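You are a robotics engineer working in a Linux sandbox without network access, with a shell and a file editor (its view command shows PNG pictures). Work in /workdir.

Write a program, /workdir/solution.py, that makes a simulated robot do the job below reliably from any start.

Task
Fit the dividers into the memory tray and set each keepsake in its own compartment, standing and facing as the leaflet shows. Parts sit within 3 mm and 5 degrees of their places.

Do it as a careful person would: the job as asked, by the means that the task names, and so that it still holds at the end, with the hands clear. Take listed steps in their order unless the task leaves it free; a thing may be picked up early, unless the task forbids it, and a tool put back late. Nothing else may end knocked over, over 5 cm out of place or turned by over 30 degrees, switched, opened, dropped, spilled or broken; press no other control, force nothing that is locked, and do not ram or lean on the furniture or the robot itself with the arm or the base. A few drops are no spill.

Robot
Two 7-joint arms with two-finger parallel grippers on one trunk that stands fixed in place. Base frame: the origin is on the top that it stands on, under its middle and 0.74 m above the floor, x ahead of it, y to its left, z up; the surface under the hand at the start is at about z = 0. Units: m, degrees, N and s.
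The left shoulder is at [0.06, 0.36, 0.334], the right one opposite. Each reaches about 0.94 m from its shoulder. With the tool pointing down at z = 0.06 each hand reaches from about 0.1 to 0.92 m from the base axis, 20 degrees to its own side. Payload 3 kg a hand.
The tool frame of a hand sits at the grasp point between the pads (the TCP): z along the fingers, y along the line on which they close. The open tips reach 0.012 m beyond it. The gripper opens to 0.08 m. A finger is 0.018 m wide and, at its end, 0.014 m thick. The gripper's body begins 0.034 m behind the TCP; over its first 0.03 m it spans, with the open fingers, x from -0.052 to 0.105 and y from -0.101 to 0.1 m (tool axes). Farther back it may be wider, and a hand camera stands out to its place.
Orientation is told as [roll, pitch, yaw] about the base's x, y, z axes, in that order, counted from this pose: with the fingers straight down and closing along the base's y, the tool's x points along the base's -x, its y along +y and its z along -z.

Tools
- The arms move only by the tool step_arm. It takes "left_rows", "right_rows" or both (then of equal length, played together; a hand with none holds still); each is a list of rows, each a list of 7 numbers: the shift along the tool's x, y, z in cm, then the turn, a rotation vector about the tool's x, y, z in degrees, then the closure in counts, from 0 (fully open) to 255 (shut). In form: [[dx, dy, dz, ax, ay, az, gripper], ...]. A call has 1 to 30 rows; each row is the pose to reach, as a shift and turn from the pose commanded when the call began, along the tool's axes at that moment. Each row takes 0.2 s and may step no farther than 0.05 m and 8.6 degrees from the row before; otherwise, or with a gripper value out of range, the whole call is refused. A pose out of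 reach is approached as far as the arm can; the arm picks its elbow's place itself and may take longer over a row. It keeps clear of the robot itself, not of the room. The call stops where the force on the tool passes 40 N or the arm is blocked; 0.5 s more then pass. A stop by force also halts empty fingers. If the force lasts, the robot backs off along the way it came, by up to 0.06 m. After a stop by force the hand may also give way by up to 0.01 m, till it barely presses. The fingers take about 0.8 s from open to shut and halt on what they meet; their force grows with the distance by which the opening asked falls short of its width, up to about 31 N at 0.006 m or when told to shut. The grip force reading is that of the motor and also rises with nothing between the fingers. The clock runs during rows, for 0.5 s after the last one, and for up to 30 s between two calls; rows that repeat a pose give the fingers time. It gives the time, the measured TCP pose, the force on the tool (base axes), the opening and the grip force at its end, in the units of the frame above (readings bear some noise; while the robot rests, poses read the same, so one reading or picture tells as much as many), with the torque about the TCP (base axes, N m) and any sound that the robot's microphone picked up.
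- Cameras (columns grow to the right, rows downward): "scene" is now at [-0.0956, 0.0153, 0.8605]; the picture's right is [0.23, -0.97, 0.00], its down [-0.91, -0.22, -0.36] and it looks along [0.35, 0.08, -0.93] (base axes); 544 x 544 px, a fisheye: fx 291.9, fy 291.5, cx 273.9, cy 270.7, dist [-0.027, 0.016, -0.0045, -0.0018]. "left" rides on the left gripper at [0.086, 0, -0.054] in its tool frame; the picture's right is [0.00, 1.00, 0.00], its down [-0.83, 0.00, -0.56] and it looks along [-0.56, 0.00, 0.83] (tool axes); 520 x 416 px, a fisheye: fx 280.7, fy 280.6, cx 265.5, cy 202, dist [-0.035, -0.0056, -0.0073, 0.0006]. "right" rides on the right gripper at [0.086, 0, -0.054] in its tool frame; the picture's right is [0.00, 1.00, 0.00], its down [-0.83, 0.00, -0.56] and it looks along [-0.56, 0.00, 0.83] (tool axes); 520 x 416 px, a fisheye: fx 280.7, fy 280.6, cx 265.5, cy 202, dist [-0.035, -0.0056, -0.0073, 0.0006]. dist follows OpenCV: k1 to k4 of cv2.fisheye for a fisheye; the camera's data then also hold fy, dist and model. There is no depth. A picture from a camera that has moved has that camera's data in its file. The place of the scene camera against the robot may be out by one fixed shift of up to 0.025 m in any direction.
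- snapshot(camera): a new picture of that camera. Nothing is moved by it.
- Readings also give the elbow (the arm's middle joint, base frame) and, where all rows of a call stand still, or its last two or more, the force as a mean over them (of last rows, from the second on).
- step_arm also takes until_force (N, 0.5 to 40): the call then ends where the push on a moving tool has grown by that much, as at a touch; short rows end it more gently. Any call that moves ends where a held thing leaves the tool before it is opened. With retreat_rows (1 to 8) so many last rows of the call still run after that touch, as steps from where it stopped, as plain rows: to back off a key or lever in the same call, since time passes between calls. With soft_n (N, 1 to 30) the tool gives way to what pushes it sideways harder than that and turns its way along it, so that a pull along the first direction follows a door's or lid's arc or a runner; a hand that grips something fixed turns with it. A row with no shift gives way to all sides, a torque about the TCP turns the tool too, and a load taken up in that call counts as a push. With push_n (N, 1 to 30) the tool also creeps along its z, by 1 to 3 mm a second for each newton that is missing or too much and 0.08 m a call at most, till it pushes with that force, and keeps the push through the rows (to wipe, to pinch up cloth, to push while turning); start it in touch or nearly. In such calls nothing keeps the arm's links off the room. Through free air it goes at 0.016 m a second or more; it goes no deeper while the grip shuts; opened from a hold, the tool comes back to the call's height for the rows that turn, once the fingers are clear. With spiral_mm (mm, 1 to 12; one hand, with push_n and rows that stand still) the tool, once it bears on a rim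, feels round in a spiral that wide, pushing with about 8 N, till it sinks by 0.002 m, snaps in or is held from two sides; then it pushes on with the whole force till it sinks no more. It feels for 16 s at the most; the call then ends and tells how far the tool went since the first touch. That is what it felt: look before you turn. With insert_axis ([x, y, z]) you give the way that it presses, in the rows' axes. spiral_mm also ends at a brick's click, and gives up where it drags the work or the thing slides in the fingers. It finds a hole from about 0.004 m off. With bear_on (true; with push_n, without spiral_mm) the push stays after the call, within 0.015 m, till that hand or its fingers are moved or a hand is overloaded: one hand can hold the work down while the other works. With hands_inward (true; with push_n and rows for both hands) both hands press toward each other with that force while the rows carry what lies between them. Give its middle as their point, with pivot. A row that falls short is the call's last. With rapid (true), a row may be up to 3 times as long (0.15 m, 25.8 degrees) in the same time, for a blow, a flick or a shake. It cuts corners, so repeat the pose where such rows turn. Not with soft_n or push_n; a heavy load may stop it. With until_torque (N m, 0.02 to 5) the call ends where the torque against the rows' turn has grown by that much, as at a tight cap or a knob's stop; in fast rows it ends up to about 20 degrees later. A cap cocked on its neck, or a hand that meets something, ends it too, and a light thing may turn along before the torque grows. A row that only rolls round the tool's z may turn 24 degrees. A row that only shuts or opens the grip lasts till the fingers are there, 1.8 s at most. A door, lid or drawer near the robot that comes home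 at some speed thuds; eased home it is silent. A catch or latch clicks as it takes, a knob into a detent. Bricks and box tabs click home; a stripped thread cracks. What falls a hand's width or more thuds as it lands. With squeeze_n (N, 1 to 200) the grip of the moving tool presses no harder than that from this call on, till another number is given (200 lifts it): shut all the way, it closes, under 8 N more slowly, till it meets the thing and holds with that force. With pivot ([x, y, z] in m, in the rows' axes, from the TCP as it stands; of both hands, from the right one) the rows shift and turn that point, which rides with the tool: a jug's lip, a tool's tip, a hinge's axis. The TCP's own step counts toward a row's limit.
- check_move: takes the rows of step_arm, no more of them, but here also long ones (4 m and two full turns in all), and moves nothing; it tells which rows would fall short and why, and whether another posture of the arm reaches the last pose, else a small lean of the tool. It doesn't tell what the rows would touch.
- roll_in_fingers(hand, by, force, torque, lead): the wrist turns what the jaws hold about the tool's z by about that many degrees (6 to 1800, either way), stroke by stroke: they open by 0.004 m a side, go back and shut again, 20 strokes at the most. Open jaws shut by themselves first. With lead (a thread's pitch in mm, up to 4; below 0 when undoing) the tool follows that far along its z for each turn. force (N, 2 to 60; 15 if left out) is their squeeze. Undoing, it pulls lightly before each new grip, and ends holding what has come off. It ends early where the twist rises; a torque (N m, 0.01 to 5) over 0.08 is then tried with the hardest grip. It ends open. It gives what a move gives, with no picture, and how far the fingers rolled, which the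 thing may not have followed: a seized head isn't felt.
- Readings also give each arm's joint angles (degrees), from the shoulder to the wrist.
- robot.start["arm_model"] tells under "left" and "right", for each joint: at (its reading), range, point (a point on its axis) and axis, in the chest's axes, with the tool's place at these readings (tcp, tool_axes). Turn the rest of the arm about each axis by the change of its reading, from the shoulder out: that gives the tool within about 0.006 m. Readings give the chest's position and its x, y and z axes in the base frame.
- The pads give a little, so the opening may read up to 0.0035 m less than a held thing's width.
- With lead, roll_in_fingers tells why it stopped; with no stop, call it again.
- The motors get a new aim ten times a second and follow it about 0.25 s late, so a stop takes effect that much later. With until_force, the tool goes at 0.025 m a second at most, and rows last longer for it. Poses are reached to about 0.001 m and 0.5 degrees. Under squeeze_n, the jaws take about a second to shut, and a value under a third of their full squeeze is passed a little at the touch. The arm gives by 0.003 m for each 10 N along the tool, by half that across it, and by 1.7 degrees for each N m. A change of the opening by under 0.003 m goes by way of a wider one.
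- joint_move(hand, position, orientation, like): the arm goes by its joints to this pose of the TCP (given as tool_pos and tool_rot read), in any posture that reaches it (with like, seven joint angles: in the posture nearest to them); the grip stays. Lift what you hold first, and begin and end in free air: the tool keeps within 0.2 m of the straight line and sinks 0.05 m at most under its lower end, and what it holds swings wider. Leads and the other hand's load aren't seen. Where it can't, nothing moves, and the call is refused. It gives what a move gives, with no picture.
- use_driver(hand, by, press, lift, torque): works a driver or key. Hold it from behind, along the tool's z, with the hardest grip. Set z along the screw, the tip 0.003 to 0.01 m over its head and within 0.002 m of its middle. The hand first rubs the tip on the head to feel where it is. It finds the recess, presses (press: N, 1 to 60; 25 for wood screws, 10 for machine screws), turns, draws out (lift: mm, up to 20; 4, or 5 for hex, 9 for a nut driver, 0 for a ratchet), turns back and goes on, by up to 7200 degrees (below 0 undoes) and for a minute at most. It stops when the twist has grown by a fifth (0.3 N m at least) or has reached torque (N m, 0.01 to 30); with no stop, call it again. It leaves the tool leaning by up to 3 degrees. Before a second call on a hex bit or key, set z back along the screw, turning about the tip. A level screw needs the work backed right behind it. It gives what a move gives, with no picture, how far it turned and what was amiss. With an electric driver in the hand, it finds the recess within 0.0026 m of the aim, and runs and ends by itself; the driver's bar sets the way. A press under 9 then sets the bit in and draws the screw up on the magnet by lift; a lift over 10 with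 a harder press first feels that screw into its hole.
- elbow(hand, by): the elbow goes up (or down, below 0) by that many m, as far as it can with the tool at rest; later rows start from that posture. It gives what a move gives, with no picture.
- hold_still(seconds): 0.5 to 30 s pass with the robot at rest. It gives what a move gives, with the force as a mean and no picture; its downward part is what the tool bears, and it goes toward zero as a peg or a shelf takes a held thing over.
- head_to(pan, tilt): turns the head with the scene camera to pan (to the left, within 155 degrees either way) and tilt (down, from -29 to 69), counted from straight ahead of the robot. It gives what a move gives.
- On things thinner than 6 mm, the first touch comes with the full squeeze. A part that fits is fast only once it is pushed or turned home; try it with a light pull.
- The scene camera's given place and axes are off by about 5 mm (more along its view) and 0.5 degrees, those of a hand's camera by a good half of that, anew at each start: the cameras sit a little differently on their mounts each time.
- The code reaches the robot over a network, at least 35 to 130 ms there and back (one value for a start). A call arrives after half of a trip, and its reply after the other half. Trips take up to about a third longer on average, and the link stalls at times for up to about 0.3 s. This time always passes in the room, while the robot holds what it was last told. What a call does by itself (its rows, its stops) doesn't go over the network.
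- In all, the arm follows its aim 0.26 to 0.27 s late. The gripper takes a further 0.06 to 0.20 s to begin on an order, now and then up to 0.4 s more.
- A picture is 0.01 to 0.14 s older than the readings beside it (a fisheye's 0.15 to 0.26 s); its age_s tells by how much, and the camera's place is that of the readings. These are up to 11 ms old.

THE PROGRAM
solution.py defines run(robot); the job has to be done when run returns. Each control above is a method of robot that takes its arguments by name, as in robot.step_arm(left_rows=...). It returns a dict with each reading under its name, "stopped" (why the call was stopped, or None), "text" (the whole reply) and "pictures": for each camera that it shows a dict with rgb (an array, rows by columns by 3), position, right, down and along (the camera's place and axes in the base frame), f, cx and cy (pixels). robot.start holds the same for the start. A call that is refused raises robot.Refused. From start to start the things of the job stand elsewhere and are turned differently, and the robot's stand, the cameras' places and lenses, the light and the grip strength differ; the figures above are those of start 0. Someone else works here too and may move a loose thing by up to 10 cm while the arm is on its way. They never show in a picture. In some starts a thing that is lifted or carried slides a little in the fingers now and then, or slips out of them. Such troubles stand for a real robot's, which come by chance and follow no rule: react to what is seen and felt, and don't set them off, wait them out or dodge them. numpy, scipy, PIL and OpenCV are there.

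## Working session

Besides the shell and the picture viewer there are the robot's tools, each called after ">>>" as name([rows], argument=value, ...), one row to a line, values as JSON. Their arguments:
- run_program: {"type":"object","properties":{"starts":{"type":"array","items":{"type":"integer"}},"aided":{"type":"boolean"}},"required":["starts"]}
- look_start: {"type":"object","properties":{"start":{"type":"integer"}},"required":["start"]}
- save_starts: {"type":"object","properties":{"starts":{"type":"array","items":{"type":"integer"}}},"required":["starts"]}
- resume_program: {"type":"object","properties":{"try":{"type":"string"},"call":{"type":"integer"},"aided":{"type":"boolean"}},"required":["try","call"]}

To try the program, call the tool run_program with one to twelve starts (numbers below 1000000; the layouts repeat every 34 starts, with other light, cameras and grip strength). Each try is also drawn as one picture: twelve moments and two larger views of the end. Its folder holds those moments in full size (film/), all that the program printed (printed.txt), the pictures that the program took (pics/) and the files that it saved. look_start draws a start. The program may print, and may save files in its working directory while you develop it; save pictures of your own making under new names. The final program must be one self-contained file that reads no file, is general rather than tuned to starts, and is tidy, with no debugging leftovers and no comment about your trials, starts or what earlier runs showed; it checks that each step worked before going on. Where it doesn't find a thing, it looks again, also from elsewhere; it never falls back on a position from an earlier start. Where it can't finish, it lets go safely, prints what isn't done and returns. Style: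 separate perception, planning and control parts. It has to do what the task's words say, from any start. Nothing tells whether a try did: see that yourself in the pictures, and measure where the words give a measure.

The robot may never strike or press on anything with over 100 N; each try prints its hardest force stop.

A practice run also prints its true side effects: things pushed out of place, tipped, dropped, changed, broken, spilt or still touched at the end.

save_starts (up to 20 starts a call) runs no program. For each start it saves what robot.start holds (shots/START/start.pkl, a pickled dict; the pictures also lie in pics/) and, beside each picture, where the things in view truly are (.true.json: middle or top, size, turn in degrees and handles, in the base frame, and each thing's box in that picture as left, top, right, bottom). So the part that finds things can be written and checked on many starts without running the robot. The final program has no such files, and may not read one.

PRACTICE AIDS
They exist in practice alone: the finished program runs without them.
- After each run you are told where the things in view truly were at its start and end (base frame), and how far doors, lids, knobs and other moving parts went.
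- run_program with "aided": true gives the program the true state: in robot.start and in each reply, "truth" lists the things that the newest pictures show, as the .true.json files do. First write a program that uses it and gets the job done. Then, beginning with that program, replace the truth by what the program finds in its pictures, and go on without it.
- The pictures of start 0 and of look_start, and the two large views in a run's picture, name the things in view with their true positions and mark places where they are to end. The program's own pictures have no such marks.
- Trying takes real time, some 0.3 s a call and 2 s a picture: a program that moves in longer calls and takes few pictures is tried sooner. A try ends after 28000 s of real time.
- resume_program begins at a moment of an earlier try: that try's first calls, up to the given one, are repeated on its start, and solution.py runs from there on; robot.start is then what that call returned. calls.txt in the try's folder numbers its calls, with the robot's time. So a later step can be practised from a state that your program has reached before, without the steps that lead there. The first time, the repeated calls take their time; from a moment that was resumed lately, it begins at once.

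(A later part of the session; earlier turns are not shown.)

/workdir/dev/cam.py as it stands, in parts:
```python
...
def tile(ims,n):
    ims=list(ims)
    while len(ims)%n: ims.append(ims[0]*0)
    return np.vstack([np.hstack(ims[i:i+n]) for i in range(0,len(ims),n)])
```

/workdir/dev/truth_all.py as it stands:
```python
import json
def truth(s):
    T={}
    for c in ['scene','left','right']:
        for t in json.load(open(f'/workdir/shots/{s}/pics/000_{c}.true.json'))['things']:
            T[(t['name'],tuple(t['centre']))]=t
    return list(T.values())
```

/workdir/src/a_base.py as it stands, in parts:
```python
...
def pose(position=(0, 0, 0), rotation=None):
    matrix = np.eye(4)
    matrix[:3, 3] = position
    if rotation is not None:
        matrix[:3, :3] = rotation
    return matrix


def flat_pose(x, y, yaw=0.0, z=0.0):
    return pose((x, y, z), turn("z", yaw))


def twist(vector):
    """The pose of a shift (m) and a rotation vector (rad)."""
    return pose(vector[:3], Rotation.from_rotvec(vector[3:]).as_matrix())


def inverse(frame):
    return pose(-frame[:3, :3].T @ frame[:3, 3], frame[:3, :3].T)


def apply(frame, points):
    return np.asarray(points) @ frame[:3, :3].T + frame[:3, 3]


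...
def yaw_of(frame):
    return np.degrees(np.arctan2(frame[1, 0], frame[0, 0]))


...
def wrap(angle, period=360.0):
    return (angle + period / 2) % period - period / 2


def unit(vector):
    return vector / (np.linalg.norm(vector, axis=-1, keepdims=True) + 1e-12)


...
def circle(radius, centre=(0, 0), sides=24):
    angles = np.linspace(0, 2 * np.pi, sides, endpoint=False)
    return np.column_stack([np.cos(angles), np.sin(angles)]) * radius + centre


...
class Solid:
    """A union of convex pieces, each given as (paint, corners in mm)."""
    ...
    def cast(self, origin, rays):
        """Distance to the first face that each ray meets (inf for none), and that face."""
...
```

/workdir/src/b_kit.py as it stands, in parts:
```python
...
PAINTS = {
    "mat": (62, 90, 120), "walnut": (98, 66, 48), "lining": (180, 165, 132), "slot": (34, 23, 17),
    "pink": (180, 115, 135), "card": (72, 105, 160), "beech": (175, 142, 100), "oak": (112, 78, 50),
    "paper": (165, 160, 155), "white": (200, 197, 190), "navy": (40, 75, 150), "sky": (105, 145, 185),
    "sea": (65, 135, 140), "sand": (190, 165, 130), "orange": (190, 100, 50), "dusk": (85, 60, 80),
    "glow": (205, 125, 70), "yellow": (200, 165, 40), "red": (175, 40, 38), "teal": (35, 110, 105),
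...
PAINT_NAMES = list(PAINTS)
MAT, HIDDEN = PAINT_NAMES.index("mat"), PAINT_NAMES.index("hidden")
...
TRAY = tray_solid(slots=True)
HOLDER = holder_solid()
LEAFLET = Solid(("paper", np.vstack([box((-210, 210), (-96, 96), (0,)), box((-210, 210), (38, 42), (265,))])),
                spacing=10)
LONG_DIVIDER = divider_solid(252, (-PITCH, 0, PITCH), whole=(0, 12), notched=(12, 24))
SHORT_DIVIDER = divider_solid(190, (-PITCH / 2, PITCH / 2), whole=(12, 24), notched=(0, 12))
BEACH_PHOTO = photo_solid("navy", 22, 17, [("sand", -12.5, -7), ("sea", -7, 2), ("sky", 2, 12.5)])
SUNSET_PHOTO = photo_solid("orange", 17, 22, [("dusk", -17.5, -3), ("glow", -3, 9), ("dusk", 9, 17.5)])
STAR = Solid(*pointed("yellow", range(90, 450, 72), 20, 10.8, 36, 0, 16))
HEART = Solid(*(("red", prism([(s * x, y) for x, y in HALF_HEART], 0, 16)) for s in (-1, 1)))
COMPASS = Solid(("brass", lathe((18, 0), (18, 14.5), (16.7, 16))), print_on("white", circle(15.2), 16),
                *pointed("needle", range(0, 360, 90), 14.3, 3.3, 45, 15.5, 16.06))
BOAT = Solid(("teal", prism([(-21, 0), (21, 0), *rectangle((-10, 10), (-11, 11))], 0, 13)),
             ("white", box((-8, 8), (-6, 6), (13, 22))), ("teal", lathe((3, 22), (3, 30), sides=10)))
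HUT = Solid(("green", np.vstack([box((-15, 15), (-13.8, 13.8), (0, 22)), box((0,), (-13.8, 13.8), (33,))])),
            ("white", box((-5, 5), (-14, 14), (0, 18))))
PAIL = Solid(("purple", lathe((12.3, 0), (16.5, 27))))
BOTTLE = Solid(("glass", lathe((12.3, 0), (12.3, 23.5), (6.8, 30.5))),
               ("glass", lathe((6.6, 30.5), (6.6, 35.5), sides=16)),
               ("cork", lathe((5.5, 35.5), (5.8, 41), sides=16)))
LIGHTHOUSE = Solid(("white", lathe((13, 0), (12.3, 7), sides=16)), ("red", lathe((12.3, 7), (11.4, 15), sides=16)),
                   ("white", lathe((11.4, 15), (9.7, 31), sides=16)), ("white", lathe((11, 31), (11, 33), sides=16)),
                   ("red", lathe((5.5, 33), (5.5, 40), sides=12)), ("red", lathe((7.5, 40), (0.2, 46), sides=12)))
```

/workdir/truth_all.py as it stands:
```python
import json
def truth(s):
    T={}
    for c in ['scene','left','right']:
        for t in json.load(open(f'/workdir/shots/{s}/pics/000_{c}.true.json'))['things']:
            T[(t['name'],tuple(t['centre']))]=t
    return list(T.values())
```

```bash
cd /workdir && sed -i 's/"mat": (62, 90, 120)/"mat": (61, 80, 101)/' src/b_kit.py && cat > src/c_perception.py <<'E'
# ======================================================================================
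# Perception
# ======================================================================================

CAMERA_PLACE = np.array([0.086, 0.0, -0.054])   # of a hand camera, in the tool frame
COLOURS = np.array(list(PAINTS.values()), np.float32)
MISFIT = 5.0   # the cost of a colour that a paint does not explain at all

# Spreads (shift in m, turn in rad) that a fit allows about the axes of a frame.
SLIDE_ON_TABLE = np.array([0.02, 0.02, 0, 0, 0, 0.3])
SLIDE_IN_FINGERS = np.array([0.005, 0.001, 0.004, 0.01, 0.15, 0.06])
MOUNT_SPREAD = np.array([0.003, 0.003, 0.004, 0.006, 0.006, 0.006])

# What each open finger hides, for the finger on either side.
FINGER_OUTLINES = {
    side: Solid(("hidden", box((-10, 10), (-1.5 * side, 15.5 * side), (-14, 13))),
                ("hidden", np.vstack([box((-11, 11), (4 * side, 16 * side), (-8,)),
                                      box((-13, 13), (8 * side, 34 * side), (-26, -40))])), spacing=20)
    for side in (-1, 1)}


@dataclass
class Table:
    """The mat's extent."""
    low: np.ndarray = field(default_factory=lambda: np.array([-0.1, -1.0]))
    high: np.ndarray = field(default_factory=lambda: np.array([1.0, 1.0]))

    def holds(self, points, margin=0.0):
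        flat = np.asarray(points)[..., :2]
        return np.all((flat > self.low + margin) & (flat < self.high - margin), axis=-1)


@dataclass
class Camera:
    """What has been learnt about one camera."""
    mount_error: np.ndarray = field(default_factory=lambda: np.eye(4))
    shift: np.ndarray = field(default_factory=lambda: np.zeros(3))
    tint: np.ndarray = field(default_factory=lambda: np.ones(3))
    calibrated: bool = False


class View:
    """One picture, with the camera's geometry and what the robot hides in it."""

    def __init__(self, picture, camera, table, balls, tool=None, opening=0.0):
        self.rgb = picture["rgb"].astype(np.float32)
        self.camera, self.table, self.balls, self.tool = camera, table, balls, tool
        self.focal = np.array([picture["f"], picture["fy"]])
        self.middle = np.array([picture["cx"], picture["cy"]])
        self.distortion = np.array(picture["dist"])
        axes = np.column_stack([picture[name] for name in ("right", "down", "along")])
        place = picture["position"] if tool is None else apply(tool, CAMERA_PLACE)
        self.given = pose(place, Rotation.from_matrix(axes).as_matrix())
        self.fingers = [] if tool is None else [
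            (outline, tool @ pose((0, side * opening / 2, 0))) for side, outline in FINGER_OUTLINES.items()]
        self._balance_colours()

    @property
    def frame(self):
        return pose(self.camera.shift) @ self.given @ self.camera.mount_error

    @property
    def origin(self):
        return self.frame[:3, 3]

    def _balance_colours(self):
        pixels = self.grid(8)
        colours = self.colours(pixels)
        mat = (self.usable(pixels) & self.table.holds(self.ground(pixels)) & (colours[:, 2] < 245)
               & (colours[:, 2] > 1.25 * colours[:, 0]) & (colours[:, 1] > 1.1 * colours[:, 0]))
        if mat.sum() > 150:
            self.camera.tint = np.median(colours[mat], axis=0) / COLOURS[MAT]
        self.paints = COLOURS * self.camera.tint.astype(np.float32)

    def _stretch(self, angle):
        return 1 + np.polyval([*self.distortion[::-1], 0], angle ** 2)

    def grid(self, stride):
        rows, columns = np.mgrid[0:self.rgb.shape[0]:stride, 0:self.rgb.shape[1]:stride]
        return np.column_stack([columns.ravel(), rows.ravel()]).astype(float)

    def project(self, points, frame=None):
        local = apply(inverse(self.frame if frame is None else frame), points)
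        across = np.hypot(local[..., 0], local[..., 1]) + 1e-12
        angle = np.minimum(np.arctan2(across, local[..., 2]), 1.3)
        return local[..., :2] * (angle * self._stretch(angle) / across)[..., None] * self.focal + self.middle

    def rays(self, pixels):
        flat = (pixels - self.middle) / self.focal
        angle = radius = np.minimum(np.linalg.norm(flat, axis=-1, keepdims=True), 1.2)
        for _ in range(5):
            angle = radius / self._stretch(angle)
        return np.concatenate([unit(flat) * np.sin(angle), np.cos(angle)], axis=-1) @ self.frame[:3, :3].T

    def ground(self, pixels, height=0.0):
        """Where the pixels' rays come down to a height."""
        rays = self.rays(pixels)
        return self.origin + rays * (height - self.origin[2]) / np.minimum(rays[..., 2:], -1e-3)

    def usable(self, pixels):
        """Which pixels lie in the picture and are not hidden by the robot's body."""
        size = np.array(self.rgb.shape[1::-1])
        good = np.all((pixels > 2) & (pixels < size - 3), axis=-1)
        good &= np.linalg.norm((pixels - self.middle) / self.focal, axis=-1) < 0.93
        rays = self.rays(pixels)
        if self.tool is not None:
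            local = rays @ self.tool[:3, :3]
            good &= np.degrees(np.arctan2(-local[:, 0], local[:, 2])) < 70
        offsets = self.balls[:, :3] - self.origin
        along = rays @ offsets.T
        inside = (offsets ** 2).sum(axis=1) - along ** 2 < self.balls[:, 3] ** 2
        return good & ~np.any(inside & (along > 0), axis=1)

    def colours(self, pixels):
        places = np.moveaxis(pixels, -1, 0)[::-1]
        return np.stack([ndimage.map_coordinates(self.rgb[..., k], places, order=1, mode="nearest")
                         for k in range(3)], axis=-1)

    def trace(self, pixels, scene):
        """Distance, paint and normal of what the pixels should show of (solid, pose) pairs."""
        rays, ground = self.rays(pixels), self.ground(pixels)
        depth = np.linalg.norm(ground - self.origin, axis=1)
        paint = np.where(self.table.holds(ground), MAT, HIDDEN)
        normal = np.tile([0.0, 0.0, 1.0], (len(rays), 1))
        for solid, frame in [*scene, *self.fingers]:
            distance, face = solid.cast(apply(inverse(frame), self.origin), rays @ frame[:3, :3])
            nearer = distance < depth
            depth[nearer], paint[nearer] = distance[nearer], solid.paints[face[nearer]]
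            normal[nearer] = solid.planes[face[nearer], :3] @ frame[:3, :3].T
        return depth, paint, normal

    def paint_costs(self, colours, paints=slice(None)):
        """How badly each paint, lit more or less, explains each colour."""
        paints = self.paints[paints]
        weight = np.where(colours < 250, 1.0, 0.02)
        light = ((weight * colours) @ paints.T + 1) / (weight @ (paints ** 2).T + 1)
        expected = np.minimum(light[..., None] * paints, 255)
        spread = 3 + 0.05 * np.linalg.norm(colours, axis=-1, keepdims=True)
        hue = np.linalg.norm(colours[:, None] - expected, axis=-1) / spread
        return np.minimum((hue ** 2 + (np.log(light / 0.9) / 0.6) ** 2) / 2, MISFIT)


class Patch:
    """The part of a view round a point, as evidence for each paint against the known scene."""

    def __init__(self, view, centre, radius, reach, scene):
        self.view, self.step = view, radius / 18
        steepness = max(-unit(centre - view.origin)[2], 0.45)
        self.margin = int(np.ceil(reach / self.step))
        half = int(np.ceil(radius / steepness / self.step)) + self.margin
        self.size = 2 * half + 1
        ticks = np.arange(-half, half + 1) * self.step
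        points = centre + np.stack(np.meshgrid(ticks, ticks, [0.0], indexing="ij"), axis=-1).reshape(-1, 3)
        pixels = view.project(points)
        self.rays = unit(points - view.origin)
        self.depth, behind, _ = view.trace(pixels, scene)
        costs = view.paint_costs(view.colours(pixels))
        costs[:, HIDDEN] = MISFIT / 2
        self.evidence = (costs[np.arange(len(costs)), behind][:, None] - costs).astype(np.float32)
        self.usable = view.usable(pixels)
        self.evidence[~self.usable] = 0

    def render(self, solid, frame):
        """The paint that the solid would show in each cell; -1 where it doesn't show."""
        distance, face = solid.cast(apply(inverse(frame), self.view.origin), self.rays @ frame[:3, :3])
        return np.where(distance < self.depth + 1e-5, solid.paints[face], -1), np.isfinite(distance)

    def judge(self, solid, frame):
        paint, outline = self.render(solid, frame)
        cells = np.flatnonzero((paint >= 0) & self.usable)
        total = float(self.evidence[cells, paint[cells]].sum())
        return Sighting(frame, total * self.step ** 2, total / max(len(cells), 1),
                        len(cells) / max(outline.sum(), 1))

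    def slide(self, solid, frame):
        """The best sighting of the solid when it is shifted over the table."""
        shape, inner = (self.size, self.size), slice(self.margin, self.size - self.margin)
        paint = self.render(solid, frame)[0].reshape(shape)[inner, inner]
        scores = np.zeros((2 * self.margin + 1,) * 2, np.float32)
        for index in np.unique(paint[paint >= 0]):
            scores += cv2.matchTemplate(self.evidence[:, index].reshape(shape),
                                        (paint == index).astype(np.float32), cv2.TM_CCORR)
        cell = np.array(np.unravel_index(scores.argmax(), scores.shape)) - self.margin
        return scores.max(), pose((*cell * self.step, 0)) @ frame


@dataclass
class Sighting:
    pose: np.ndarray
    evidence: float      # summed over the area
    clarity: float       # evidence for each cell, up to MISFIT
    visible: float       # the share of the thing that is in sight
    edge_share: float = 0.0   # the share of its edges that lie where they should


def find_edges(view, solid, frame, scene, reach):
    """Looks across each visible edge of the solid for the step in colour that it should make.

    Gives points of the solid, the pixels found for them, the edges' normals in the picture, and
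    how many were looked for.
    """
    points = apply(frame, solid.edge_points)
    pixels = view.project(points)
    along = unit(view.project(points + 1e-4 * solid.edge_tangents @ frame[:3, :3].T) - pixels)
    across = along[:, ::-1] * [1, -1]
    kept = np.flatnonzero(view.usable(pixels))
    probes = pixels[kept] + np.array([-1.0, 0.0, 1.0])[:, None, None] * across[kept]
    depth, paint, normal = view.trace(probes.reshape(-1, 2), [(solid, frame), *scene])
    depth, paint, upward = depth.reshape(3, -1), paint.reshape(3, -1), normal[:, 2].reshape(3, -1)
    looks = view.paints[paint] * (0.6 + 0.4 * upward[..., None])
    contrast = looks[2] - looks[0]
    gap = depth - np.linalg.norm(points[kept] - view.origin, axis=1)
    shows = ((gap[1] > -0.5 * MM) & (np.abs(gap).min(axis=0) < 2 * MM) & np.all(paint != HIDDEN, axis=0)
             & (np.linalg.norm(contrast, axis=1) > 25 * view.camera.tint[1]))
    kept, contrast = kept[shows], contrast[shows]
    contrast = unit(contrast - 0.5 * contrast.mean(axis=1, keepdims=True))

    offsets = np.arange(-np.ceil(reach) - 1, np.ceil(reach) + 1.1, 0.5)
    lines = pixels[kept, None] + offsets[:, None] * across[kept, None]
    profile = np.mean([view.colours(lines + side * along[kept, None]) for side in (-1, 0, 1)], axis=0)
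    steps, offsets = profile[:, 2:] - profile[:, :-2], offsets[1:-1]
    response = np.einsum("nsc,nc->ns", steps, contrast)
    rows = np.arange(len(kept))
    best = (response * np.exp(-0.5 * (offsets / reach) ** 2))[:, 1:-1].argmax(axis=1) + 1
    before, peak, after = (np.sum(steps[rows, best + k] * unit(steps[rows, best]), axis=1) for k in (-1, 0, 1))
    fine = np.clip((before - after) / (2 * np.minimum(before - 2 * peak + after, -1e-6)), -1, 1)
    found = pixels[kept] + (offsets[best] + fine / 2)[:, None] * across[kept]
    strong = response[rows, best] > 3
    return solid.edge_points[kept[strong]], found[strong], across[kept[strong]], len(kept)


def fit_edges(views, solid, frame, scene, spread=SLIDE_ON_TABLE, axes=np.eye(4),
              reaches=(6, 4, 2.5, 2), calibrate=False):
    """Moves the solid, by about the spread along the axes, till its edges lie on the views'.

    With calibrate, the camera's mount is fitted too. Gives the pose and the share of edges that fit.
    """
    camera = views[0].camera
    pivot = pose(apply(frame, solid.centre), axes[:3, :3])
    spreads = np.concatenate([spread, MOUNT_SPREAD * calibrate])
    free = np.flatnonzero(spreads)

    def unpack(values):
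        full = np.zeros(12)
        full[free] = values * spreads[free]
        mount = twist(full[6:]) if calibrate else camera.mount_error
        return pivot @ twist(full[:6]) @ inverse(pivot) @ frame, mount

    def residuals(values, matches):
        placed, mount = unpack(values)
        misses = [np.sum((view.project(apply(placed, points), pose(camera.shift) @ view.given @ mount)
                          - found) * across, axis=1)
                  for view, (points, found, across, _) in zip(views, matches)]
        return np.concatenate([*misses, values])

    values = np.zeros(len(free))
    for reach in reaches:
        placed, camera.mount_error = unpack(values)
        matches = [find_edges(view, solid, placed, scene, reach) for view in views]
        result = least_squares(residuals, values, args=(matches,), loss="cauchy",
                               f_scale=reach / 4, max_nfev=15)
        values = result.x
    placed, camera.mount_error = unpack(values)
    sought = sum(count for *_, count in matches)
    return placed, np.sum(np.abs(result.fun[:-len(free)]) < 1) / max(sought, 1)


def search(view, solid, frames, scene, reach):
    """The best sighting of the solid near any of these poses, which lie at one place."""
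    patch = Patch(view, apply(frames[0], solid.centre), solid.radius, reach, scene)
    _, frame = max((patch.slide(solid, frame) for frame in frames), key=lambda found: found[0])
    return patch.judge(solid, frame)


def sharpen(view, solid, sighting, scene, **freedom):
    """Refines a sighting by its edges."""
    pixel = np.linalg.norm(sighting.pose[:3, 3] - view.origin) / view.focal[0]
    first = np.clip(solid.radius / 12 / pixel, 2.5, 9)
    frame, share = fit_edges([view], solid, sighting.pose, scene,
                             reaches=(first, max(first / 2, 2), 2, 2), **freedom)
    sharp = Patch(view, apply(frame, solid.centre), solid.radius, 0, scene).judge(solid, frame)
    sharp.edge_share = share
    return sharp


@dataclass
class Blob:
    centre: np.ndarray
    area: float
    costs: np.ndarray   # of each paint for each of its pixels


def find_blobs(view, scene, height=0.012):
    """Spots on the table that are neither mat nor explained by the scene."""
    stride = 1 if view.tool is None else 2
    pixels = view.grid(stride)
    shape = view.rgb[::stride, ::stride].shape[:2]
    colours, ground = view.rgb[::stride, ::stride].reshape(-1, 3), view.ground(pixels, height)
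    odd = view.table.holds(ground) & (-view.rays(pixels)[:, 2] > 0.45)
    odd[odd] = view.paint_costs(colours[odd], [MAT])[:, 0] > 0.7 * MISFIT
    odd[odd] = view.usable(pixels[odd])
    known = np.zeros_like(odd)
    known[odd] = view.trace(pixels[odd], scene)[1] != MAT
    odd = odd.reshape(shape) & ~ndimage.binary_dilation(known.reshape(shape), iterations=2)
    labels, count = ndimage.label(ndimage.binary_closing(odd, np.ones((3, 3))))
    blobs = []
    for label in 1 + np.flatnonzero(np.bincount(labels.ravel(), minlength=count + 1)[1:] >= 12):
        members = np.flatnonzero(labels.ravel() == label)
        centre = ground[members].mean(axis=0)
        area = len(members) * (stride * np.linalg.norm(centre - view.origin) / view.focal[0]) ** 2
        if area > 1.2e-4:
            sample = members[::1 + len(members) // 400]
            blobs.append(Blob(centre, area, view.paint_costs(colours[sample])))
    return blobs


def measure_table(views):
    """The extent of the mat in pictures from the head."""
    points = []
    for view in views:
        pixels = view.grid(1)
        costs = view.paint_costs(view.rgb.reshape(-1, 3), [MAT])[:, 0]
        mat = ndimage.binary_opening((costs < 2).reshape(view.rgb.shape[:2]), iterations=2)
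        labels, _ = ndimage.label(mat)
        largest = np.bincount(labels.ravel(), weights=mat.ravel()).argmax()
        points.append(view.ground(pixels[labels.ravel() == largest])[:, :2])
    low, high = np.percentile(np.vstack(points), [0.05, 99.95], axis=0)
    return Table(low, high)


E
cat > dev/load.py <<'E'
import pickle,sys,time,glob,os,json
sys.path.insert(0,'/workdir/dev')
for f in sorted(glob.glob('/workdir/src/*.py')): exec(compile(open(f).read(),f,'exec'))
from cam import save,tile
from truth_all import truth
np.set_printoptions(suppress=True,linewidth=160,precision=4)
SH={'memory tray':TRAY,'long divider':LONG_DIVIDER,'short divider':SHORT_DIVIDER,'beach photo block':BEACH_PHOTO,'yellow star':STAR,'toy lighthouse':LIGHTHOUSE,'toy boat':BOAT,'brass compass':COMPASS,'toy beach hut':HUT,'sand bottle':BOTTLE,'sunset photo block':SUNSET_PHOTO,'toy pail':PAIL,'heart keepsake':HEART,'tray leaflet':LEAFLET,'divider holder':HOLDER}
SYM={'yellow star':72,'toy lighthouse':1,'toy boat':180,'brass compass':90,'toy beach hut':180,'sand bottle':1,'toy pail':1,'long divider':180,'short divider':180,'divider holder':180}
def tpose(t): return flat_pose(*t['centre'][:2],t['yaw'],t['foot_top_z'][0])
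def toolof(st,h): return pose(st[h+'_tool_pos'],Rotation.from_euler('xyz',st[h+'_tool_rot'],degrees=True).as_matrix()@np.diag([-1.,1,-1]))
NOB=np.zeros((0,4))
def overlay(v,items,crop=None,zoom=3,gain=1.3,scene=()):
    im=np.clip(v.rgb*gain,0,255).astype(np.uint8)
    o=np.zeros(2)
    if crop is not None:
        c,r=crop; c=v.project(np.array(c)).round().astype(int); o=c-r
        im=cv2.copyMakeBorder(im,400,400,400,400,0)[max(0,o[1]+400):o[1]+400+2*r,max(0,o[0]+400):o[0]+400+2*r]
        if im.shape[:2]!=(2*r,2*r): im=np.zeros((2*r,2*r,3),np.uint8)
    im=cv2.resize(im,None,fx=zoom,fy=zoom,interpolation=cv2.INTER_CUBIC)
    for k,(s,f) in enumerate(items):
        P,F,A,n=find_edges(v,s,f,list(scene),2)
        for p in v.project(apply(f,P)): cv2.circle(im,tuple((((p-o+.5)*zoom-.5)*16).astype(int)),11,[(0,255,0),(255,0,255)][k%2],-1,cv2.LINE_AA,4)
    return im
E
cat > dev/t_paint.py <<'E'
exec(open('/workdir/dev/load.py').read())
acc={}; ims=[]
for s in range(40):
    d=pickle.load(open(f'shots/{s}/start.pkl','rb')); T=truth(s)
    for c in HANDS:
        v=View(d['pictures'][c],Camera(),Table(),NOB,toolof(d,c),0.08)
        for t in T:
            S=SH[t['name']]; F=tpose(t); others=[(SH[u['name']],tpose(u)) for u in T if u is not t]
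            if not v.usable(v.project(F[None,:3,3]))[0] or np.linalg.norm(F[:3,3]-v.origin)>0.45 or 'leaflet' in t['name']: continue
            g=search(v,S,[F],others,0.006); g=sharpen(v,S,g,others)
            if g.visible<0.6: continue
            e=(g.pose[:2,3]-F[:2,3])*1000; ey=wrap(yaw_of(g.pose)-t['yaw'],SYM.get(t['name'],360))
            acc.setdefault(('fit',t['name']),[]).append([np.hypot(*e),abs(ey),g.clarity,g.edge_share])
            px=v.grid(1); px=px[np.linalg.norm(px-v.project(apply(g.pose,S.centre)),axis=1)<S.radius/0.001]; px=px[v.usable(px)][::1+len(px)//3000]
            tr=[v.trace(px+o,[(S,g.pose)]+others) for o in ([0,0],[1,0],[-1,0],[0,1],[0,-1])]
            own=np.isfinite(S.cast(apply(inverse(g.pose),v.origin),v.rays(px)@g.pose[:3,:3])[0])
            ok=own&np.all([q[1]==tr[0][1] for q in tr],0); col=v.colours(px)/v.camera.tint
            for p in np.unique(S.paints):
                for up in (0,1):
                    m=ok&(tr[0][1]==p)&((tr[0][2][:,2]>0.5)==up)
                    if m.sum()>3: acc.setdefault(('paint',PAINT_NAMES[p],t['name'] if PAINT_NAMES[p] in('white','red') else '',up),[]).append(np.median(col[m],0))
for k in sorted(acc):
    a=np.array(acc[k])
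    if k[0]=='fit': print(k[1],len(a),np.median(a,0).round(2),'max',a[:,:2].max(0).round(1),'min',a[:,2:].min(0).round(2))
    else: print(k[1:],len(a),np.median(a,0).round(),'chroma sd',(a/np.linalg.norm(a,axis=1)[:,None]).std(0).round(3),'logL sd',np.log(a.sum(1)).std().round(2))
E
time python3 dev/t_paint.py
```

```text
beach photo block 13 [3.16 0.16 0.55 0.79] max [5.9 1.1] min [-0.1  0.6]
brass compass 11 [3.19 0.76 2.52 0.89] max [7.  2.5] min [1.55 0.78]
heart keepsake 10 [3.87 0.58 1.84 0.97] max [8.8 1.7] min [1.21 0.92]
long divider 43 [4.31 0.25 4.15 0.83] max [8.9 1. ] min [3.41 0.72]
memory tray 8 [2.68 0.32 4.25 0.83] max [4.9 0.5] min [4.16 0.63]
sand bottle 18 [3.13 0.22 3.44 0.75] max [8.6 0.5] min [2.99 0.6 ]
short divider 18 [5.19 0.27 3.72 0.98] max [28.6  0.8] min [2.49 0.57]
sunset photo block 11 [4.56 0.6  2.41 0.96] max [6.9 1.7] min [2.18 0.9 ]
toy beach hut 17 [2.99 0.42 2.91 0.91] max [7.1 2. ] min [2.01 0.82]
toy boat 19 [3.28 0.58 0.72 0.88] max [7.7 2.1] min [-0.1   0.78]
toy lighthouse 18 [3.8  0.25 2.55 0.82] max [7.5 0.4] min [2.01 0.75]
toy pail 13 [2.54 0.19 1.99 0.7 ] max [8.7 0.4] min [1.56 0.35]
yellow star 13 [2.69 0.18 3.55 0.94] max [7.4 0.9] min [2.28 0.81]
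('beech', '', 0) 42 [99. 85. 63.] chroma sd [0.015 0.008 0.023] logL sd 0.21
('beech', '', 1) 61 [152. 128. 100.] chroma sd [0.013 0.006 0.015] logL sd 0.11
('brass', '', 0) 10 [49. 45. 25.] chroma sd [0.023 0.021 0.038] logL sd 0.15
('brass', '', 1) 11 [106.  93.  56.] chroma sd [0.019 0.014 0.023] logL sd 0.14
('card', '', 1) 5 [ 70.  92. 124.] chroma sd [0.01  0.006 0.006] logL sd 0.09
('cork', '', 0) 9 [82. 61. 41.] chroma sd [0.009 0.005 0.013] logL sd 0.11
('cork', '', 1) 18 [108.  82.  58.] chroma sd [0.009 0.005 0.012] logL sd 0.08
('dusk', '', 1) 11 [70. 55. 66.] chroma sd [0.028 0.01  0.031] logL sd 0.07
('glass', '', 0) 18 [85. 79. 68.] chroma sd [0.016 0.007 0.024] logL sd 0.12
('glass', '', 1) 18 [134. 117.  88.] chroma sd [0.009 0.004 0.01 ] logL sd 0.11
('glow', '', 1) 11 [144.  98.  70.] chroma sd [0.019 0.013 0.026] logL sd 0.06
('green', '', 0) 14 [31. 57. 37.] chroma sd [0.019 0.02  0.026] logL sd 0.19
('green', '', 1) 17 [ 62. 108.  62.] chroma sd [0.013 0.015 0.016] logL sd 0.13
('lining', '', 1) 8 [184. 172. 150.] chroma sd [0.013 0.005 0.011] logL sd 0.05
('navy', '', 0) 12 [25. 42. 74.] chroma sd [0.051 0.02  0.029] logL sd 0.22
('navy', '', 1) 13 [ 50.  67. 105.] chroma sd [0.041 0.013 0.03 ] logL sd 0.08
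('needle', '', 1) 11 [42. 44. 48.] chroma sd [0.049 0.01  0.048] logL sd 0.15
('orange', '', 0) 10 [91. 51. 26.] chroma sd [0.016 0.012 0.036] logL sd 0.15
('orange', '', 1) 11 [146.  90.  64.] chroma sd [0.02  0.016 0.025] logL sd 0.07
('pink', '', 1) 8 [174. 128. 143.] chroma sd [0.012 0.006 0.012] logL sd 0.11
('purple', '', 0) 9 [35. 32. 59.] chroma sd [0.048 0.03  0.037] logL sd 0.19
('purple', '', 1) 13 [30. 16. 44.] chroma sd [0.037 0.019 0.033] logL sd 0.12
('red', 'heart keepsake', 0) 9 [66. 23. 27.] chroma sd [0.029 0.037 0.045] logL sd 0.22
('red', 'heart keepsake', 1) 10 [145.  48.  51.] chroma sd [0.01  0.014 0.015] logL sd 0.1
('red', 'toy lighthouse', 0) 14 [72. 31. 34.] chroma sd [0.059 0.063 0.064] logL sd 0.28
('red', 'toy lighthouse', 1) 18 [140.  49.  51.] chroma sd [0.011 0.014 0.017] logL sd 0.1
('sand', '', 1) 13 [156. 136. 111.] chroma sd [0.022 0.008 0.024] logL sd 0.07
('sea', '', 1) 13 [ 67. 109. 117.] chroma sd [0.032 0.008 0.022] logL sd 0.08
('sky', '', 1) 13 [105. 134. 161.] chroma sd [0.032 0.006 0.027] logL sd 0.07
('slot', '', 1) 1 [58. 44. 31.] chroma sd [0. 0. 0.] logL sd 0.0
('teal', '', 0) 16 [24. 61. 64.] chroma sd [0.042 0.015 0.019] logL sd 0.27
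('teal', '', 1) 19 [41. 84. 85.] chroma sd [0.033 0.006 0.019] logL sd 0.06
('walnut', '', 0) 8 [63. 47. 33.] chroma sd [0.012 0.009 0.022] logL sd 0.11
('walnut', '', 1) 8 [90. 68. 51.] chroma sd [0.009 0.005 0.011] logL sd 0.04
('white', 'beach photo block', 1) 6 [163. 167. 177.] chroma sd [0.017 0.004 0.018] logL sd 0.1
('white', 'brass compass', 1) 11 [188. 179. 166.] chroma sd [0.023 0.005 0.023] logL sd 0.06
('white', 'sunset photo block', 1) 5 [206. 180. 165.] chroma sd [0.004 0.002 0.004] logL sd 0.05
('white', 'toy beach hut', 0) 8 [69. 74. 75.] chroma sd [0.015 0.008 0.009] logL sd 0.27
('white', 'toy boat', 0) 13 [112. 117. 115.] chroma sd [0.025 0.005 0.024] logL sd 0.21
('white', 'toy boat', 1) 19 [155. 156. 150.] chroma sd [0.018 0.004 0.017] logL sd 0.09
('white', 'toy lighthouse', 0) 17 [120. 116. 117.] chroma sd [0.014 0.006 0.01 ] logL sd 0.19
('white', 'toy lighthouse', 1) 18 [139. 128. 124.] chroma sd [0.013 0.007 0.008] logL sd 0.15
('yellow', '', 0) 12 [96. 84. 26.] chroma sd [0.009 0.01  0.027] logL sd 0.21
('yellow', '', 1) 13 [177. 148.  47.] chroma sd [0.008 0.004 0.024] logL sd 0.05
real	1m2.969s
user	1m14.607s
sys	0m2.554s
```

```bash
cd /workdir; ls; ls src dev runs; wc -l src/*.py; cat src/a_base.py
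```

```text
dev
pics
runs
shots
solution.py
src
start0
truth_all.py
dev:
cam.py
kin0.py
load.py
paint0.py
percep0.py
t_paint.py
t_shape.py
t_shape2.py
t_tray.py
truth_all.py
x1.py
x2.py
x3.py
x4.py
x5.py
xlib.py

runs:
003_start0
004_start0
005_start0
006_start0
007_start0

src:
a_base.py
b_kit.py
c_perception.py
  170 src/a_base.py
  105 src/b_kit.py
  330 src/c_perception.py
  605 total
"""Fits the dividers into the memory tray and sets each keepsake in its compartment.

Parts of this file:
  geometry    poses and solids
  the kit     shapes of the things, and where the leaflet wants them
  perception  cameras, finding things, fitting their shapes to pictures
  planning    arm postures, clearance, paths, choice of hand and grip
  control     guarded motions of the robot
  the job     the steps in the leaflet's order, each checked before the next

Lengths are in metres (in millimetres where shapes are written down), angles in degrees,
poses are 4 x 4 matrices in the base frame.
"""
from dataclasses import dataclass, field
from itertools import product

import cv2
import numpy as np
from scipy import ndimage
from scipy.optimize import least_squares
from scipy.spatial import ConvexHull
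from scipy.spatial.transform import Rotation

MM = 1e-3
HANDS = ("left", "right")


# ======================================================================================
# Geometry
# ======================================================================================

def turn(axis, degrees):
    """Rotation matrices about "x", "y" or "z", one for each angle."""
    k = "xyz".index(axis)
    i, j = (k + 1) % 3, (k + 2) % 3
    angle = np.radians(degrees)
    matrix = np.zeros(np.shape(angle) + (3, 3))
    matrix[..., k, k] = 1
    matrix[..., i, i] = matrix[..., j, j] = np.cos(angle)
    matrix[..., j, i] = np.sin(angle)
    matrix[..., i, j] = -np.sin(angle)
    return matrix


def pose(position=(0, 0, 0), rotation=None):
    matrix = np.eye(4)
    matrix[:3, 3] = position
    if rotation is not None:
        matrix[:3, :3] = rotation
    return matrix


def flat_pose(x, y, yaw=0.0, z=0.0):
    return pose((x, y, z), turn("z", yaw))


def twist(vector):
    """The pose of a shift (m) and a rotation vector (rad)."""
    return pose(vector[:3], Rotation.from_rotvec(vector[3:]).as_matrix())


def inverse(frame):
    return pose(-frame[:3, :3].T @ frame[:3, 3], frame[:3, :3].T)


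def apply(frame, points):
    return np.asarray(points) @ frame[:3, :3].T + frame[:3, 3]


def raised(frame, height):
    return pose((0, 0, height)) @ frame


def yaw_of(frame):
    return np.degrees(np.arctan2(frame[1, 0], frame[0, 0]))


def tilt_of(frame):
    return np.degrees(np.arccos(np.clip(frame[2, 2], -1, 1)))


def rotation_vector(matrix):
    return Rotation.from_matrix(matrix[:3, :3]).as_rotvec(degrees=True)


def difference(a, b):
    """Distance and angle between two poses."""
    return np.linalg.norm(a[:3, 3] - b[:3, 3]), np.linalg.norm(rotation_vector(inverse(a) @ b))


def wrap(angle, period=360.0):
    return (angle + period / 2) % period - period / 2


def unit(vector):
    return vector / (np.linalg.norm(vector, axis=-1, keepdims=True) + 1e-12)


def box(x, y, z):
    """Corners of a box from its ranges along the three axes."""
    return np.array(list(product(x, y, z)), float)


def prism(outline, bottom, top):
    return np.array([(x, y, z) for x, y in outline for z in (bottom, top)], float)


def circle(radius, centre=(0, 0), sides=24):
    angles = np.linspace(0, 2 * np.pi, sides, endpoint=False)
    return np.column_stack([np.cos(angles), np.sin(angles)]) * radius + centre


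def lathe(*rings, sides=24):
    """Corners of a round body from (radius, height) pairs."""
    return np.array([(x, y, z) for radius, z in rings for x, y in circle(radius, sides=sides)])


class Solid:
    """A union of convex pieces, each given as (paint, corners in mm)."""

    def __init__(self, *pieces, spacing=1.5):
        planes, paints, starts, points, tangents = [], [], [], [], []
        for paint, corners in pieces:
            hull = ConvexHull(corners * MM)
            _, first, face_of = np.unique(hull.equations.round(6), axis=0,
                                          return_index=True, return_inverse=True)
            starts.append(len(planes))
            planes.extend(hull.equations[first])
            paints.extend([PAINT_NAMES.index(paint)] * len(first))
            for facet, k in product(range(len(hull.simplices)), range(3)):
                if face_of[facet] < face_of[hull.neighbors[facet, k]]:
                    a, b = hull.points[np.delete(hull.simplices[facet], k)]
                    count = int(round(np.linalg.norm(b - a) / (spacing * MM)))
                    points.extend(a + (b - a) * (i + 0.5) / count for i in range(count))
                    tangents.extend([unit(b - a)] * count)
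        self.planes, self.paints, self.starts = np.array(planes), np.array(paints), np.array(starts)
        self.piece_of = np.searchsorted(self.starts, np.arange(len(planes)), side="right") - 1
        _, distinct = np.unique((np.array(points) / (0.4 * MM)).round(), axis=0, return_index=True)
        self.edge_points = np.array(points)[distinct]
        self.edge_tangents = np.array(tangents)[distinct]
        corners = np.vstack([corners for _, corners in pieces]) * MM
        self.corners = corners[ConvexHull(corners).vertices]
        self.low, self.high = corners.min(0), corners.max(0)
        self.centre = (self.low + self.high) / 2
        self.radius = np.linalg.norm(corners - self.centre, axis=1).max()

    def cast(self, origin, rays):
        """Distance to the first face that each ray meets (inf for none), and that face."""
        depth, face = np.full(len(rays), np.inf), np.zeros(len(rays), int)
        offset = self.centre - origin
        near = np.flatnonzero(offset @ offset - (rays @ offset) ** 2 < self.radius ** 2)
        if len(near):
            slope = rays[near] @ self.planes[:, :3].T
            slope[np.abs(slope) < 1e-9] = 1e-9
            reach = -(self.planes[:, :3] @ origin + self.planes[:, 3]) / slope
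            entries = np.where(slope < 0, reach, -np.inf)
            enter = np.maximum.reduceat(entries, self.starts, axis=1)
            leave = np.minimum.reduceat(np.where(slope > 0, reach, np.inf), self.starts, axis=1)
            enter[(enter > leave) | (enter < 0)] = np.inf
            piece = enter.argmin(axis=1)
            depth[near] = enter.min(axis=1)
            face[near] = np.where(self.piece_of == piece[:, None], entries, -np.inf).argmax(axis=1)
        return depth, face

    def distance(self, points):
        """About how far the points are from the solid; below 0 inside."""
        heights = points @ self.planes[:, :3].T + self.planes[:, 3]
        return np.maximum.reduceat(heights, self.starts, axis=-1).min(axis=-1)
```

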